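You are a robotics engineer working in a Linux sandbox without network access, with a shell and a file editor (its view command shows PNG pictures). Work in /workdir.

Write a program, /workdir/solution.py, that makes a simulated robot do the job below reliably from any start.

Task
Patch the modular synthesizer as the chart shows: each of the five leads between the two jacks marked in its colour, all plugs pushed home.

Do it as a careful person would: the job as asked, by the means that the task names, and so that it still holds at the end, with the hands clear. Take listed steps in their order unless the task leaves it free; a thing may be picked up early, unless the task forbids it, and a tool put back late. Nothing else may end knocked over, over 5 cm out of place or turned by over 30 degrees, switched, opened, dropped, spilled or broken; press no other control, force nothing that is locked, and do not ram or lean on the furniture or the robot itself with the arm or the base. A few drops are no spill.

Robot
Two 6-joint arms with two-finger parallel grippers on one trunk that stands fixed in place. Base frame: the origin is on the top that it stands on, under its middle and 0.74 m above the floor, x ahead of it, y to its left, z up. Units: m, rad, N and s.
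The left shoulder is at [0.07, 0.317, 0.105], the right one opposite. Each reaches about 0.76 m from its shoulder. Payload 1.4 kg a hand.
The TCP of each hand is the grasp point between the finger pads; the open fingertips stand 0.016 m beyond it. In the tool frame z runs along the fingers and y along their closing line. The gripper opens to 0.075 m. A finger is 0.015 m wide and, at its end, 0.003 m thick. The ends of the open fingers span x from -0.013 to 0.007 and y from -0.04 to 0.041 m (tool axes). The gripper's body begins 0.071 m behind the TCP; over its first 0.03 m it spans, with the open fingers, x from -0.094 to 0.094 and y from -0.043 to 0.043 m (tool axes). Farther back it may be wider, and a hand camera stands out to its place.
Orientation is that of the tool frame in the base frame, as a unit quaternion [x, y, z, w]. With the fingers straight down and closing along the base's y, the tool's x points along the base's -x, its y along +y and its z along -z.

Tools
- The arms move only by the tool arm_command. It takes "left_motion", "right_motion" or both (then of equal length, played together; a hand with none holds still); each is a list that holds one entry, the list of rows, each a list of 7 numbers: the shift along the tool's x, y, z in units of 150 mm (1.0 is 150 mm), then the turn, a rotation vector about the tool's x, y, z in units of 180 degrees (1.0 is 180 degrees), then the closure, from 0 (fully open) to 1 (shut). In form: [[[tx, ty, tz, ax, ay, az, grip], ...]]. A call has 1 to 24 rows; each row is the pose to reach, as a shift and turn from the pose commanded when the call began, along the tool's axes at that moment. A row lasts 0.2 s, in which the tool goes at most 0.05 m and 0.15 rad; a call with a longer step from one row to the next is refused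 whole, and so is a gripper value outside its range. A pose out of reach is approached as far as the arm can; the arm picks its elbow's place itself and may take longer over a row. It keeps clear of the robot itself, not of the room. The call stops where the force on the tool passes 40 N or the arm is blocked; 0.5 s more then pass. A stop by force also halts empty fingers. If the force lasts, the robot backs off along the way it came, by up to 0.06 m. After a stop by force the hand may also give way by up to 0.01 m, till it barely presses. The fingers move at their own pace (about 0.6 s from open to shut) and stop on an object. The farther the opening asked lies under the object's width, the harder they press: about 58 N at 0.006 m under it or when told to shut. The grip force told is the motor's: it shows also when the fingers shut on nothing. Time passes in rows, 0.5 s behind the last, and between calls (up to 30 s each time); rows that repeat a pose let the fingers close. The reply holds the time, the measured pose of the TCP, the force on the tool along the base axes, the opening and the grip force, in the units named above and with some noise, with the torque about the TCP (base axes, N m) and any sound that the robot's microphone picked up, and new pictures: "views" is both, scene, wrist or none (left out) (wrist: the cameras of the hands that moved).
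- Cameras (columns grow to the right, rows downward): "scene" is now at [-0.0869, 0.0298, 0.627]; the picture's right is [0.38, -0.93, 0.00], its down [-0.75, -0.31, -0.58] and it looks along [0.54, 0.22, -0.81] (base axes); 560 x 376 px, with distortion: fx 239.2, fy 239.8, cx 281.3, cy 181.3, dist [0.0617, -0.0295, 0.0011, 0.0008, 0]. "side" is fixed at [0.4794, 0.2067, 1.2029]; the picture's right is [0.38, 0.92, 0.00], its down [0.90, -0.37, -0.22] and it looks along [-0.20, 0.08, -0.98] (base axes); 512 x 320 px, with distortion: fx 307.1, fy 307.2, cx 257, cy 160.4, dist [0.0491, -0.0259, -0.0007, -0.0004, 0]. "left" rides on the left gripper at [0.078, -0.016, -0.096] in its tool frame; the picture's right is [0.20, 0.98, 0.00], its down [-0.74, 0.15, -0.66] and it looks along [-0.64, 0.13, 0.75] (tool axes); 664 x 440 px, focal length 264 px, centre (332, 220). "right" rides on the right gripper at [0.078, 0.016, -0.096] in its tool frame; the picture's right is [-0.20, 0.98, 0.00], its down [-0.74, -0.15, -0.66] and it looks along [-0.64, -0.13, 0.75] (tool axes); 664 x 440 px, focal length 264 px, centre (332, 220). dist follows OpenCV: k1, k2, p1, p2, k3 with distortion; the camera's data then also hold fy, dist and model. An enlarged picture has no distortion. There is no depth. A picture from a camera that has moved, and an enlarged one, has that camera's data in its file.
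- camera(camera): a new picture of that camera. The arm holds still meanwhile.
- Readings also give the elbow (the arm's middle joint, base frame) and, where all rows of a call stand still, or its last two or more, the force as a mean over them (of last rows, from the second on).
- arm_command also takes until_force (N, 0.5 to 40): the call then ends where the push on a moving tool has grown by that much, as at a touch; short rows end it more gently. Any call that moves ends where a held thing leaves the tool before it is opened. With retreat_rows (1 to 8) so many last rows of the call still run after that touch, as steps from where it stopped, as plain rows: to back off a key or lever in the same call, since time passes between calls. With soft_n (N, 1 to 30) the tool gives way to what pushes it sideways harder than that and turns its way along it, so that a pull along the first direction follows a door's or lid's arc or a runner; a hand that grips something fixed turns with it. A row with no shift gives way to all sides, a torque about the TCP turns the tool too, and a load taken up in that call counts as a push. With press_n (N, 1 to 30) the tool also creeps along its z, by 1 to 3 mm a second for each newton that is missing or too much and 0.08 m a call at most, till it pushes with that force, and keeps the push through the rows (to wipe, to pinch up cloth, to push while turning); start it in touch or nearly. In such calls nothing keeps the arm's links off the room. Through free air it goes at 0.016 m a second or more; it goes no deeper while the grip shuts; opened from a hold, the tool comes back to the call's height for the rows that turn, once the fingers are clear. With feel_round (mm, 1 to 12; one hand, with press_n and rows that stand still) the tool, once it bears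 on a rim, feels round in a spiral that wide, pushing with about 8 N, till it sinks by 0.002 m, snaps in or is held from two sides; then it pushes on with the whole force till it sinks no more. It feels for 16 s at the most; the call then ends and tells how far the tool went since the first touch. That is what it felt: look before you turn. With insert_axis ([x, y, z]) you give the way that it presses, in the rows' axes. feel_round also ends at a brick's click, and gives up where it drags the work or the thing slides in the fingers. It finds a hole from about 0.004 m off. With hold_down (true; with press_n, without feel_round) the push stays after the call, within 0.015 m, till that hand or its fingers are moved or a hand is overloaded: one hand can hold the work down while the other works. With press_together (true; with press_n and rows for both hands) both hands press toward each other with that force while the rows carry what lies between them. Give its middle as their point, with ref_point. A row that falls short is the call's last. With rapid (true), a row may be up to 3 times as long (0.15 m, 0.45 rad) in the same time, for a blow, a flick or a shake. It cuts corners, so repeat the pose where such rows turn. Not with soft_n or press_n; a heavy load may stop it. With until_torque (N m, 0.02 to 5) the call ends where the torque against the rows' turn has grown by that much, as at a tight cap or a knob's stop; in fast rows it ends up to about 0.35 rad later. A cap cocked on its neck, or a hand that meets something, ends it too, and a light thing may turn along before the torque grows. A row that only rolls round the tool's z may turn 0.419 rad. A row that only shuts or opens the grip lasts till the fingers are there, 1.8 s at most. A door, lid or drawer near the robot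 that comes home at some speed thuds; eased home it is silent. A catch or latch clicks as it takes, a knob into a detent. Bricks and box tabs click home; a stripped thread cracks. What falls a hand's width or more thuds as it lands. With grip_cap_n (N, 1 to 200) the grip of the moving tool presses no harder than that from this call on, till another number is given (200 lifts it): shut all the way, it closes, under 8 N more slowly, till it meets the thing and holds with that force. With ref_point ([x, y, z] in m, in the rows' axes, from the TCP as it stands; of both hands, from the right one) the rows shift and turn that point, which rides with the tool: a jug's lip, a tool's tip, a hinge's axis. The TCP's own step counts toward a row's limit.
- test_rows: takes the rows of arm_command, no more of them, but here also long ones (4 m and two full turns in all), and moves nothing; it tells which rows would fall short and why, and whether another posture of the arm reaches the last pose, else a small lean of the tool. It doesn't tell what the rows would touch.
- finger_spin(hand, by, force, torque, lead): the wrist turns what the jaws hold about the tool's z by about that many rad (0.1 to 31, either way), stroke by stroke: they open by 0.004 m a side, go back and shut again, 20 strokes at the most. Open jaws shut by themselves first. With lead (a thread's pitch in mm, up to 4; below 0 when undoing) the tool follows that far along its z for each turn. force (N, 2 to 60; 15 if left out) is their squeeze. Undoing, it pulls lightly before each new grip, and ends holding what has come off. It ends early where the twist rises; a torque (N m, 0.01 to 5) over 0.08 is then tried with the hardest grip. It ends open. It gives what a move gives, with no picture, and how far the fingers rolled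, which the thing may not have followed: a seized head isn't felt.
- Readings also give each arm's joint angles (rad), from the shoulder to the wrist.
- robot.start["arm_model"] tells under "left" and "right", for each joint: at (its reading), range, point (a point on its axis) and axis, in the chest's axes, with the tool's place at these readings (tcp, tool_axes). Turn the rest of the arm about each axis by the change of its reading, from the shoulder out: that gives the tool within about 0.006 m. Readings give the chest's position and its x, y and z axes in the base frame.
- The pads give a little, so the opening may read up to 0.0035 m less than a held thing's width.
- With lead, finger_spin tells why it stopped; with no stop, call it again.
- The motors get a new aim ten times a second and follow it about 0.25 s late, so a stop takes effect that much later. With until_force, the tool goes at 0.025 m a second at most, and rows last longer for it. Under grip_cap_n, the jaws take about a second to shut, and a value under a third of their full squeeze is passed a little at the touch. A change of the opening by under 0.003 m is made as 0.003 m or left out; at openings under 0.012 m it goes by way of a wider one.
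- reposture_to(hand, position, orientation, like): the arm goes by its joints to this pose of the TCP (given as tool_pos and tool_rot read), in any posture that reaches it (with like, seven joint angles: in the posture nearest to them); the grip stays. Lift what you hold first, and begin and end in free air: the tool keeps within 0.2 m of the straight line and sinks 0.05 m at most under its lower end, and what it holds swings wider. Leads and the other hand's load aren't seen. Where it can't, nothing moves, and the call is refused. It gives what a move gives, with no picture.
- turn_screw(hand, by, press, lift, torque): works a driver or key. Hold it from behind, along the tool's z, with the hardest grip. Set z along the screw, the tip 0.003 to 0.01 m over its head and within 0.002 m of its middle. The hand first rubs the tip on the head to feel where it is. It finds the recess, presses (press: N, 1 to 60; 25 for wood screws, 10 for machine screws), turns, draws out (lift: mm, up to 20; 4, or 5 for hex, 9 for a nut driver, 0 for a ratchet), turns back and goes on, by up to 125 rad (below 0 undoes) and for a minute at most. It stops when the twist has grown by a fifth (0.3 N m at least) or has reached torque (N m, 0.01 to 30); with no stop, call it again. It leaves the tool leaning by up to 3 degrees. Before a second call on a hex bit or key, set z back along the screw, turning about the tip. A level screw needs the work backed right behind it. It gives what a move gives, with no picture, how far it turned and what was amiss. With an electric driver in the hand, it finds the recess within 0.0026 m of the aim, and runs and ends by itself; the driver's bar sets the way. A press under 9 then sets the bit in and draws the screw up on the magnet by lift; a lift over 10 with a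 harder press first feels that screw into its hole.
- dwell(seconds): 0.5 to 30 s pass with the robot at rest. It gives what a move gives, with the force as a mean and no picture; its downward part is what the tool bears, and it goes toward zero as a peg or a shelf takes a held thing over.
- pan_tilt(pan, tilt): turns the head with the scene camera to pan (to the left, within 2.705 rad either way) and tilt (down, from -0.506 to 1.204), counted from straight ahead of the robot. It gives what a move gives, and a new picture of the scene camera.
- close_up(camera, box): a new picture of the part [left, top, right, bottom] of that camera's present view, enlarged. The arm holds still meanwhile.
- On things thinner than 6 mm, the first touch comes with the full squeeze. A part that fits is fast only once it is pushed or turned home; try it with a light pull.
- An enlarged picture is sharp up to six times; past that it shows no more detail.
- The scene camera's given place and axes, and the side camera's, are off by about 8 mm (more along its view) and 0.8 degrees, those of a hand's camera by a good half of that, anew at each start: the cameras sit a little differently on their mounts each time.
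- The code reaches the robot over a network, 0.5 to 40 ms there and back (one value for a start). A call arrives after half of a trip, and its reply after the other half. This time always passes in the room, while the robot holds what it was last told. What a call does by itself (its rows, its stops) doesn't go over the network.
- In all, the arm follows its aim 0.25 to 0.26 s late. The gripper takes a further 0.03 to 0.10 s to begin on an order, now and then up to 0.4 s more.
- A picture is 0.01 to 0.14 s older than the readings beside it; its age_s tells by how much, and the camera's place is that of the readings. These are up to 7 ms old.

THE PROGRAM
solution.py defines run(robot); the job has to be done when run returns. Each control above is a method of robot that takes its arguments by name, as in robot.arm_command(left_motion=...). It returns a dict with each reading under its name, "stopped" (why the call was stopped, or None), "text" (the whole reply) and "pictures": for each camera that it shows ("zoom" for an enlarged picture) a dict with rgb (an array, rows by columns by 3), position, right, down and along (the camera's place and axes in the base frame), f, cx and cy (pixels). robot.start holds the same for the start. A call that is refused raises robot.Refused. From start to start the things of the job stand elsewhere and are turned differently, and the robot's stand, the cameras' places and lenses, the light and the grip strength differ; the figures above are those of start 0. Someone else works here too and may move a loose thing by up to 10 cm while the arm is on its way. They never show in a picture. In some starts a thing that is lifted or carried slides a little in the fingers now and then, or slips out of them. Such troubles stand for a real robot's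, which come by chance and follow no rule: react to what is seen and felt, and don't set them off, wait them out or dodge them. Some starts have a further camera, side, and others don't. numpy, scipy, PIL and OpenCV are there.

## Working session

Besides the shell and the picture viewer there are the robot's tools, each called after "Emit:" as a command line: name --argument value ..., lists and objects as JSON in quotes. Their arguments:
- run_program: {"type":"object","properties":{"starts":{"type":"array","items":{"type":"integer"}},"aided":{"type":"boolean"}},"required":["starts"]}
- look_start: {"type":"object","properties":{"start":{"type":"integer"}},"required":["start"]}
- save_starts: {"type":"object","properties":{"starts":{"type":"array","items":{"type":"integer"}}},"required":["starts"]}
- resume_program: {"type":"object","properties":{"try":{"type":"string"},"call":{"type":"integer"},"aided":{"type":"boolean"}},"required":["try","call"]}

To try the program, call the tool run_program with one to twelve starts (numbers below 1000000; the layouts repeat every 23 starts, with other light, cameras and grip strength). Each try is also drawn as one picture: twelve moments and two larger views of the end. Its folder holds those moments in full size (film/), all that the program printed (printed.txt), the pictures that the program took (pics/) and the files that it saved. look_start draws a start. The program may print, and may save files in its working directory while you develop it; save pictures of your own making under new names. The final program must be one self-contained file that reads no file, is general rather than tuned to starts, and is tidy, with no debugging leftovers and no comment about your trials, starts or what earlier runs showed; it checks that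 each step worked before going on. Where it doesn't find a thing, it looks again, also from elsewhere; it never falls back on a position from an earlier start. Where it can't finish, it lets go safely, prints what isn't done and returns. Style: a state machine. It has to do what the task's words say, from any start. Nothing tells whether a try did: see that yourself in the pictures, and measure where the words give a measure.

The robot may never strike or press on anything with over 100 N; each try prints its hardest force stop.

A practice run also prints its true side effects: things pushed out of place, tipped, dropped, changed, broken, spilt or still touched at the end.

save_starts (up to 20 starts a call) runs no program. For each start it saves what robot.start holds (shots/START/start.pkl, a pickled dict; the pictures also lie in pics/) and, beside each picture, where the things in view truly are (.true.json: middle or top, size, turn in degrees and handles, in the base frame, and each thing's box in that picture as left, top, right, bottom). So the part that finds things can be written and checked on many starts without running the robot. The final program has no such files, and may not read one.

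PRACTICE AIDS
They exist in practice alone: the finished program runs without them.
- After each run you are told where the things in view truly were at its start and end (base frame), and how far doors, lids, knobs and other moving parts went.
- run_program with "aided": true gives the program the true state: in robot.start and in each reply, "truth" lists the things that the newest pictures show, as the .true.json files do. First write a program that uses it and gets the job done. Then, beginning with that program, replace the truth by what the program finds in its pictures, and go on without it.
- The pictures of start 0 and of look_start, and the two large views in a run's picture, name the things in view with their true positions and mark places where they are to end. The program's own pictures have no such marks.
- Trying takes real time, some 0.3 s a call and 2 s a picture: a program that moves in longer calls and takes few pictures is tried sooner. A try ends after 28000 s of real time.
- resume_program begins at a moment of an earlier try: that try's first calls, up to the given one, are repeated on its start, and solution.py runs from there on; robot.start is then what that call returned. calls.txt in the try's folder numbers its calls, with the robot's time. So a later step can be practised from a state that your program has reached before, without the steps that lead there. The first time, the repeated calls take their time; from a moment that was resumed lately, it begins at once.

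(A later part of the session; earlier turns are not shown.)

View /workdir/v/a.png

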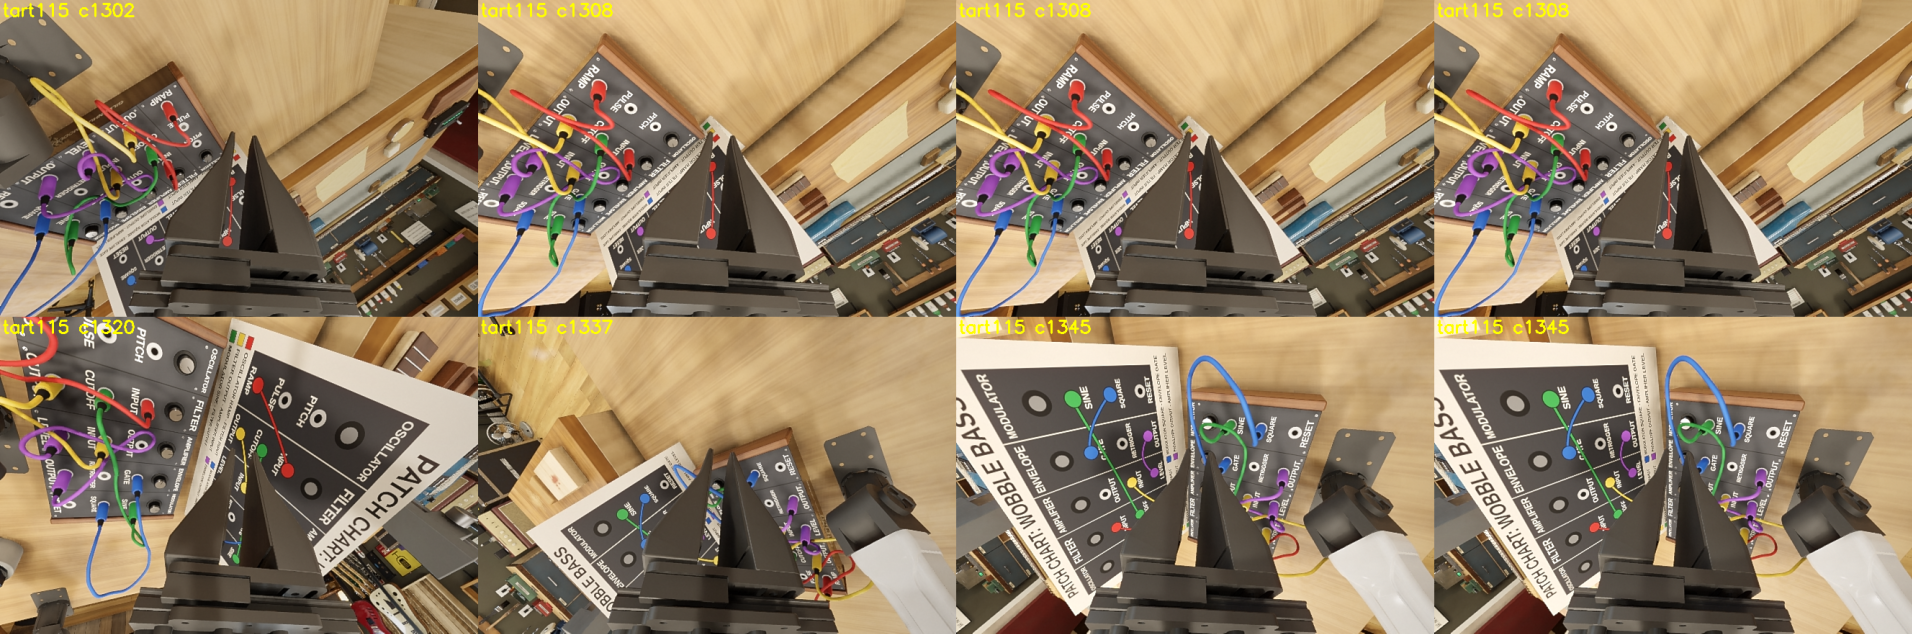

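```bash
cd /workdir && wc -l src/*.py && ls runs | tail -30
```

```text
   131 src/a_geom.py
    63 src/b_panel.py
   411 src/c_plug.py
   113 src/cc_find.py
    41 src/d_chart.py
   252 src/e_arm.py
   220 src/f_room.py
    50 src/ff_cord.py
   384 src/g_plan.py
   815 src/h_job.py
  2480 total
047_start41
048_start100
048_start102
048_start105
048_start106
048_start109
048_start111
048_start94
048_start95
048_start96
048_start97
048_start98
048_start99
049_start105
050_start99
051_start99
052_start99
053_start99
054_start115
054_start116
054_start122
054_start124
054_start126
054_start127
054_start130
054_start131
054_start133
054_start135
054_start136
054_start137
```

```bash
cd /workdir && sed -n 1,420p src/h_job.py
```

```text
# ------------------------------------------------------------------ the job

ORDER = ["yellow", "purple", "green", "blue", "red"]
HOME_RISE, SNAG_LAG, STUCK_LAG, CLEAR_HEIGHT = 0.0017, 0.012, 0.013, 0.21
MOST_STEPS, MOST_HITCHES, MOST_SETBACKS, MOST_HAULS = 1500, 12, 40, 7
# Within this distance of its axis and below this height, a cord may touch the left arm's foot.
FOOT_ROOM, FOOT_HEIGHT = 0.066, 0.16
# The least opening that the fingers read when they have shut on each part of a lead.
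THINNEST = {PINCH_AT: 0.0100, CORD_AT: 0.0006, SHAFT_AT: 0.0024}
# A plug that lies farther out than this may swing off the table when its lead is taken by the other end.
BRINK = 0.37
# Places round the synthesizer to look at, in the panel's frame.
SPOTS = [(0.14, 0.34), (0.06, 0.23), (0.06, -0.23), (0.12, -0.40), (0.2, 0.48), (-0.1, 0.28), (-0.1, -0.28)]
# Ways out from under a cord: a move towards the camera's side (m), a lean that way and a turn (degrees).
SHEDS = [(-0.10, -35, 0), (0.10, 25, 0), (0.03, 10, 70), (0.03, 10, -70), (-0.06, -35, 50), (-0.06, -35, -50)]


def post(arm, direction, reach, height, tilt):
    """A pose with the hand stretched out from its arm's foot, tipped outwards by `tilt` degrees."""
    return Pose(arm.kin.base + reach * heading(direction) + UP * height, hand_rot(direction + np.pi, -np.radians(tilt)))


def plumb_line(arm, heights):
    """The poses within reach at these heights over the arm's aim."""
    return [pose for pose in (arm.kin.eased(arm.aim.shifted(UP * height)) for height in heights) if pose]


class Job:
    """The state machine. Each state is a method that returns the next state, or None at the end."""

    def __init__(self, robot):
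        self.robot, self.head = robot, Head(robot)
        self.left, self.right = Arm(robot, "left"), Arm(robot, "right")
        self.room = Room([self.left, self.right])
        self.rest = {self.left: post(self.left, 1.52, 0.36, 0.18, 17), self.right: post(self.right, -0.26, 0.22, 0.22, 20)}
        self.marked, self.whereabouts, self.home = {}, {}, set()
        self.hitches, self.tries, self.presses, self.doubts = Counter(), Counter(), Counter(), Counter()
        self.hauls, self.tried_points, self.haul_way = Counter(), [], None
        self.setbacks = self.snags = 0
        self.clutter, self.eyes, self.shunned_rots, self.shunned_spots = np.zeros((0, 3)), [], [], []
        self.arm, self.pinch_at = self.left, PINCH_AT
        self.colour = self.jack = self.grip = self.held = self.cord = self.spot = None
        self.panel = self.head_panel = self.stance = self.outwards = None
        self.depth, self.farther = 0.0, np.zeros(3)
        self.sighted, self.in_doubt, self.inspected = False, False, True

    # -- helpers

    def attempt(self, step, most):
        """Count a try at a step for the present plug."""
        self.tries[step] += 1
        if self.tries[step] > most:
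            raise Hitch(f"too many tries to {step}")

    def holding(self):
        return self.arm.jaws == 0 and THINNEST[self.pinch_at] < self.arm.opening < 0.0165

    def check_hold(self):
        if not self.holding():
            raise Hitch("the plug has slipped")

    def seated_ends(self):
        return [jack for jack in self.marked[self.colour] if jack in self.room.seated]

    def home_plugs(self):
        return [(jack, self.room.seated[jack]) for jack in self.home]

    def may_fetch(self):
        return bool(self.seated_ends()) and self.hauls[self.colour] < MOST_HAULS

    def cord_in_front(self):
        """Whether the cord has to lie on the camera's side; behind the fingers, one that runs sideways jams the swing."""
        return bool(self.seated_ends() or self.tries["jammed"])

    def proceed(self, arm, path):
        """Follow a path in stretches, the shortest among the cords; back off where something holds the hand back."""
        laden = self.held is not None and arm is self.arm
        path, k = [arm.aim] + path, 1
        while k < len(path):
            free = takewhile(lambda pose: not self.room.may_hook(arm, pose), path[k - 1:k + (3 if laden else 8)])
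            end = k + max(len(list(free)) - 1, 1)
            arm.follow(path[k:end], step=0.045, turn=0.145)
            if np.linalg.norm(arm.pose.p - arm.aim.p) > SNAG_LAG:
                arm.follow(path[max(k - 3, 0):end][::-1], step=0.045, turn=0.145)
                arm.settle()
                raise Snag(arm)
            if laden:
                self.cord = self.cord.moved(arm.aim)
                self.check_hold()
            k = end

    def travel(self, arm, goal):
        laden = self.held is not None and arm is self.arm
        path = goal and self.room.route(arm, goal, *((self.held, self.cord) if laden else ()))[0]
        if not path:
            raise Hitch("no way there")
        self.proceed(arm, path)
        if np.linalg.norm(arm.pose.p - goal.p) > 0.025:
            raise Hitch("the arm did not get there")

    def make_way(self, arm):
        """Take the other arm out of this one's way."""
        if arm is self.left and np.linalg.norm(self.right.aim.p - self.rest[self.right].p) > 0.03:
            self.travel(self.right, self.rest[self.right])
        if arm is self.right and (self.left.aim.p[1] < 0.25 or self.left.aim.p[2] < 0.15):
            self.travel(self.left, post(self.left, 0.3, 0.24, 0.27, 30))

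    def go_to_rest(self):
        for arm in (self.right, self.left):
            self.travel(arm, self.rest[arm])

    def pinch(self, grip, steps):
        """From just above a grip, go along the fingers till their tips bear, at most `steps` beyond it, and shut them."""
        arm, ahead = grip.arm, grip.arm.pose.R[:, 2]
        arm.shift(ahead * (LOW + 0.004 * bool(steps)), step=0.008)
        for _ in range(steps):
            if arm.lag(ahead) > 0.0045:
                break
            arm.shift(ahead * 0.003)
        if steps or arm.lag(ahead) > 0.0045:
            preload = 0.0025 + (grip.opening / 2 - grip.radius) * abs(arm.pose.R[2, 1])
            arm.shift(ahead * (preload - arm.lag(ahead)))
        self.pinch_at = grip.at
        arm.set_jaws(0.0, hold=2, grip_cap_n=200)

    def take_cord(self):
        """Come down to the chosen grip on a cord, guided by the panel as it is seen from over there, and shut the fingers."""
        arm, grip, self.panel = self.left, self.grip, self.room.panel
        self.travel(arm, hover_pose(arm, grip.pose))
        with suppress(Hitch):
            self.measure_panel(afresh=True)
        low = backed(self.panel * self.room.panel.inverse() * grip.pose, LOW)
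        arm.go(arm.corrected(low), step=0.015)
        arm.go(arm.corrected(low))
        self.pinch(grip, 0 if grip.afloat(self.room) else 4)

    def meet_case(self, pivot, wanted):
        """Push the lightly held plug on till its tip is felt or seen to bear on the case; tells the swing from there."""
        arm, before = self.left, self.held
        arm.go(pivot.pose(0, 0.003), step=0.008)
        for _ in range(4):
            if arm.lag(pivot.push) > 0.005 or not self.holding():
                break
            self.held = copy(before)
            with suppress(Hitch):
                self.measure_held()
            if self.held.score > 0.65 and pivot.sign * (pitch_in_hand(before) - pitch_in_hand(self.held)) > 0.12:
                break
            self.held = before
            arm.shift(pivot.push * 0.009, step=0.005)
        ahead = (arm.pose.out(self.held.tip) - pivot.spot) @ pivot.push
        return Pivot(self.held, wanted, (pivot.spot + ahead * pivot.push) * [1, 1, 0], pivot.push, pivot.leans[0], pivot.sign)

    def swing(self, pivot, wanted):
        """Push the lightly held plug through its swing, as far as it goes with ease."""
        arm, beyond = self.left, 0.004
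        for shares in ((0.1, 0.2, 0.3), (0.4, 0.5), (0.6, 0.7), (0.8, 0.9), (1.0,)):
            self.check_hold()
            self.held = plug_in_hand(self.colour, wanted + 0.1 * pivot.sign, pivot.pinch, pivot.length)
            if shares[0] > 0.1 and arm.lag(pivot.push) > STUCK_LAG:
                return
            arm.follow([pivot.pose(share, beyond) for share in shares], step=0.007, turn=0.06)
        expected = self.held
        for _ in range(3):
            self.measure_held()
            short = pivot.sign * (pitch_in_hand(self.held) - wanted)
            if short < 0.06 or arm.lag(pivot.push) > STUCK_LAG + 0.004 * (short < 0.3):
                return
            arm.shift(pivot.push * min(short * pivot.length, 0.012), step=0.005)
            self.held = expected

    def leave_case(self, pivot):
        """Draw the swung plug back from the case; where the hand may have come up under a cord, the way that it came."""
        arm, room = self.left, self.room
        arm.shift(-pivot.push * (arm.lag(pivot.push) + 0.01), step=0.015)
        way = arm.kin.sweep([arm.aim, pivot.pose(0.4, -0.025), pivot.pose(0.4, -0.1)]) if room.overhang(arm, pivot.pose(1)) else []
        way = list(takewhile(lambda pose: room.clearance(arm, pose, 0.014) > 0 and self.cord.moved(pose).strain(self.held) < 0.005, way))
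        self.proceed(arm, way or [arm.aim.shifted(-0.015 * pivot.push)])

    def push(self, rest, sunk, force):
        """Push the held plug down its jack, `sunk` below the command `rest`; tells how far below that it is then."""
        return self.left.bear(rest, self.held.middle, -self.panel.R[:, 2], sunk, force)

    def feed(self, force):
        """Ease the command back to where the held plug is; if its tip seems to be in the jack, after a push."""
        arm, down = self.left, -self.panel.R[:, 2]
        rest = arm.aim.shifted(-down * arm.lag(down, self.held.middle))
        if self.tip_over_jack()[2] < -0.003:
            self.push(rest, self.push(rest, 0.002, force), 1.0)
        else:
            arm.go(rest, step=0.004)

    def measure_held(self):
        """See how the plug sits in the hand; where a cord or a shadow hides it, it is taken to sit as it did just before.

        `farther` corrects its distance from the camera, where a picture tells least.
        """
        arm = self.left
        self.check_hold()
        view = arm.look(arm.pose.out(self.held.point(0.040)), 3.6)
        view.pose = arm.mount
        held = held_plug(view, self.held.shifted(-self.farther))
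        if self.held.score > 0.6 and held.score < (0.4 if held.axis @ self.held.axis > 0.85 else 0.7):
            self.held.score -= 0.1
        elif held.score < 0.4:
            raise Hitch("no plug seen in the hand")
        else:
            self.held = held.shifted(self.farther)

    def measure_panel(self, afresh=False):
        """Find the panel in the left hand's picture, `afresh` if the hand has come from elsewhere since it was seen last.

        Gives the picture, and whether it showed the panel.
        """
        view, jacks, plugs = self.left.look(), self.room.free_jacks(), self.home_plugs()
        if afresh:
            panel, seen = panel_near(view, self.panel, self.left.pose.p, jacks, plugs)
        else:
            panel, seen = fit_panel(view, self.panel, jacks, 0.02, plugs)
        if seen:
            self.panel = panel
        elif afresh:
            raise Hitch("the jacks are not seen")
        return view, bool(seen)

    def room_near(self, arm, place):
        """The room as a hand sees it, if the case is near a place and in its sight."""
        room = self.room
        if room.case_distance(place) > 0.06:
            return room
        panel, seen = panel_near(arm.look(), room.panel, place, room.free_jacks(), tilt_doubt=0.04)
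        return room.as_seen(panel) if len(seen) > 3 and np.linalg.norm(panel.into(place) - room.panel.into(place)) < 0.028 else room

    def tip_over_jack(self):
        return self.panel.into(self.left.pose.out(self.held.tip)) - jack_place(self.jack)

    def has_entered(self):
        """Look whether the held plug's tip is down in its jack, and note it if so."""
        self.measure_panel()
        *aside, height = self.tip_over_jack()
        if height < -0.0055 and np.hypot(*aside) < 0.008:
            self.room.seated[self.jack], self.depth = self.colour, -height
        return self.jack in self.room.seated

    def choose_grip(self, plugs, room, view=None):
        """Choose a plug, a hand and a grip, to put it in or else to move it; tells whether there is any.

        With the `view` from over the present grip, the choice heeds what lies round the plug and stays near that grip.
        """
        best, detour, present = (np.inf, None), 1.0 + self.tries["move the plug"], view and self.grip
        colours = [colour for colour in ORDER if colour != self.colour or not self.seated_ends()]
        ways = [(self.left, PINCH_AT, True, 0.0)]
        ways += [(arm, at, False, detour + 1.2 * (at != PINCH_AT)) for at in RADIUS_AT for arm in room.arms]
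        for plug in plugs:
            around = room.as_seen(room.panel.shifted(room.intrusion(plug)))
            litter = litter_round(view, plug, colours) if view else ()
            risk = 2 * (1 - plug.score) + 3 * any(other.middle[0] > max(plug.middle[0], BRINK) for other in plugs)
            for arm, at, to_insert, extra in ways:
                for gaps, narrow in pad_gaps(at):
                    grip = Grip(arm, plug, at, gaps, to_insert)
                    cost = risk + extra + narrow + 0.6 * self.tries[arm.side, at]
                    cost += 0.3 * bool(present and (arm, at) != (present.arm, present.at))
                    if cost < best[0]:
                        effort, grip.pose = best_grip(around, grip, 3.0 * self.cord_in_front(),
                                                      present.pose.R if present and arm is present.arm else None,
                                                      self.shunned_rots, litter, best[0] - cost)
                        best = (cost + effort, grip) if grip.pose else best
        if best[1]:
            self.grip, self.whereabouts[self.colour] = best[1], best[1].plug.middle
        return bool(best[1])

    def choose_cord(self, cords):
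        """Choose a grip on one of these caught cords, another at each try, and the way to draw it; tells whether there is any."""
        panel, turn = self.room.panel, self.presses[self.jack] - 1
        for k in range(turn, turn + len(cords)):
            point, way, side = cords[k % len(cords)]
            self.grip = cord_grip(self.left, panel.out(point), panel.R @ way, pad_gaps(CORD_AT)[0][0])
            _, self.grip.pose = best_grip(self.room, self.grip, present=self.left.pose.R)
            if self.grip.pose:
                self.outwards = panel.R @ unit((side + 0.3 * way) * [1, 1, 0] + 0.6 * UP)
                return True
        return False

    def trace_cords(self, direction):
        """The cords of the plugs that are home, from the left hand's views on both sides of a bearing from its foot."""
        arm, room, views = self.left, self.room, []
        self.make_way(arm)
        self.arm, arm.jaws = arm, 0.012
        for side, (aside, reach) in product((1, -1), ((70, 0.2), (55, 0.27), (40, 0.2), (25, 0.27))):
            towards = direction + side * np.radians(aside)
            pose = arm.kin.eased(Pose(arm.kin.base + reach * heading(towards) + 0.25 * UP, hand_rot(towards + side * 1.22)), 0.06)
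            if pose and room.clearance(arm, pose, arm.jaws) > 0.015:
                self.travel(arm, pose)
                view = arm.look()
                panel, seen = panel_near(view, room.panel, room.panel.out([0, 0.06 * side, 0]), room.free_jacks(), self.home_plugs())
                if seen:
                    views.append(CordView(room, arm, view, panel))
        if len(views) < 4:
            raise Hitch("the cords are not seen well")
        return {jack: traced_cord(room, views, jack, 0.2 if self.home.issuperset(self.marked[colour]) else CORD_LENGTH)
                for jack, colour in self.home_plugs()}

    def choose_haul(self, cords, aims):
        """Choose where to take one of the traced cords and how to carry it; tells whether there is any way."""
        self.grip, self.haul_way = best_haul(self.room, self.left, cords, aims, self.tried_points)
        return bool(self.grip)

    def views(self):
        """Pictures of the table, first of where the present lead is likely to be, each with the area that it shows."""
        room, likely = self.room, self.whereabouts.get(self.colour)
        right_side = room.panel.out([0.06, -0.33, -PANEL_Z])
        if likely is None or room.panel.into(likely)[1] < -CASE_Y:
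            self.make_way(self.left)
            yield self.head.look(right_side, 0.26), right_side, 0.32
        spots = [room.panel.out([x, y, -PANEL_Z]) for x, y in SPOTS]
        if likely is not None:
            spots = [likely, likely] + sorted(spots, key=lambda spot: np.linalg.norm(spot - likely))
        for spot in spots:
            arm = self.left if self.left.kin.radius(spot) < self.right.kin.radius(spot) + 0.1 else self.right
            self.make_way(arm)
            pose = lookout(room, arm, spot, self.eyes)
            if pose:
                self.travel(arm, pose)
                self.eyes.append(pose.out(arm.mount.p))
                yield arm.look(spot, 1.1), spot, 0.2
        self.go_to_rest()
        for centre, radius in ((room.panel.p, 0.2), (right_side, 0.3)):
            yield self.head.look(centre, radius), centre, radius + 0.05

    # -- states

    def survey(self):
        """Find the synthesizer and read the chart; if that fails, with the left arm elsewhere and in a wider view."""
        self.go_to_rest()
        for aside, radius in ((0.0, 0.26), (0.0, 0.36), (0.13, 0.3), (-0.13, 0.3)):
            view, guess = self.head.look([0.28, 0.26 + aside, 0.09], radius), Pose([0.21, 0.26 + aside, PANEL_Z], np.eye(3))
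            panel, seen = fit_panel(view, search_panel(view, guess, JACKS, 0.13, 0.25), JACKS, 0.01)
            reading = read_chart(view, panel) if len(seen) >= 13 else None
            if reading:
                sight = panel.p - view.pose.p
                self.head_panel, self.room.panel = panel, Pose(panel.p, exp_rot(UP * bearing(panel.R[:, 0])))
                self.room.chart, self.marked = reading
                self.room.shift(sight * (PANEL_Z - panel.p[2]) / sight[2])
                return self.choose_lead
            self.travel(self.left, post(self.left, 1.75, 0.42, 0.14, 20))
        return self.finish

    def choose_lead(self):
        if not self.marked:
            return self.survey
        self.tries.clear()
        leads = [colour for colour in ORDER
                 if self.hitches[colour] < MOST_HITCHES and not self.home.issuperset(self.marked[colour])]
        if self.in_doubt or not leads and not self.inspected:
            return self.inspect
        if not leads:
            return self.tidy if self.home and self.hauls["foot"] < MOST_HAULS else self.finish
        self.colour, self.inspected = min(leads, key=lambda colour: self.hitches[colour] // 5), False
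        self.jack = next((jack for jack in self.seated_ends() if jack not in self.home), None)
        return self.revisit if self.jack else self.search

    def search(self):
        self.attempt("find the plug", 6)
        for view, centre, half in islice(self.views(), 4 if self.may_fetch() else None):
            if self.choose_grip(self.room.loose_plugs(view, self.colour, centre, half)[:2], self.room):
                self.clutter = self.room.clutter(view, self.colour)
                return self.approach
        if self.may_fetch():
            return self.fetch
        self.hitches[self.colour] += 2
        raise Hitch("no plug found that can be taken")

    def fetch(self):
        """Where a lead's loose plug cannot be taken, choose how to draw it beside the case by its cord."""
        room, kin, jack = self.room, self.left.kin, self.seated_ends()[0]
        self.hauls[self.colour] += 1
        likely = self.whereabouts.get(self.colour, room.panel.p)
        cords = self.trace_cords(np.clip(kin.outward(room.jack_point(jack) + likely - kin.base), -0.5, 0.5))
        side = np.sign(jack_place(jack)[1] + 0.4 * room.panel.into(cords[jack][-1])[1])
        place = room.panel.out([0.0, side * (CASE_Y + 0.06), -PANEL_Z])
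        self.whereabouts[self.colour], self.eyes = place, []
        if not self.choose_haul(cords, {jack: partial(dragging_goals, room, place)}):
            self.whereabouts[self.colour] = cords[jack][-1] * [1, 1, 0]
            raise Hitch("the cord cannot be taken")
        return self.haul

    def haul(self):
        """Take a cord so lightly that it slips rather than pulls, carry it to its new place and let go."""
        arm, self.inspected, self.snags = self.left, False, 0
        arm.jaws = self.grip.opening
        self.take_cord()
        self.tried_points.append(self.grip.point)
        if self.holding():
            arm.set_jaws(0.0, grip_cap_n=3)
            offset = arm.aim.p - self.grip.pose.p
            with suppress(Hitch):
                self.proceed(arm, [pose.shifted(offset * 0.8 ** k) for k, pose in enumerate(self.haul_way)])
        arm.set_jaws(REGRIP_OPENING, grip_cap_n=200)
        return self.lift_clear

    def approach(self):
        """Come over the plug, and choose the grip anew by what the hand sees there."""
        self.attempt("reach the plug", 10)
        if self.may_fetch() and self.tries["reach the plug"] > 4 + self.tries["move the plug"]:
            return self.fetch
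        before, place = self.grip, self.grip.plug.middle
        arm = self.arm = before.arm
        self.make_way(arm)
        arm.jaws = WORK_OPENING
        self.travel(arm, hover_pose(arm, before.pose))
        view = arm.look(place, 1.5)
        arm.calibrate(view)
        plugs = self.room.loose_plugs(view, self.colour, place, 0.09, before.plug)[:2]
        found = plugs and self.choose_grip(plugs, self.room_near(arm, plugs[0].middle), view)
        if found and self.grip.is_near(before):
            return self.close_in
        if not found or turn_between(self.grip.pose.R, before.pose.R) > 0.6:
            self.shunned_rots.append(before.pose.R)
```

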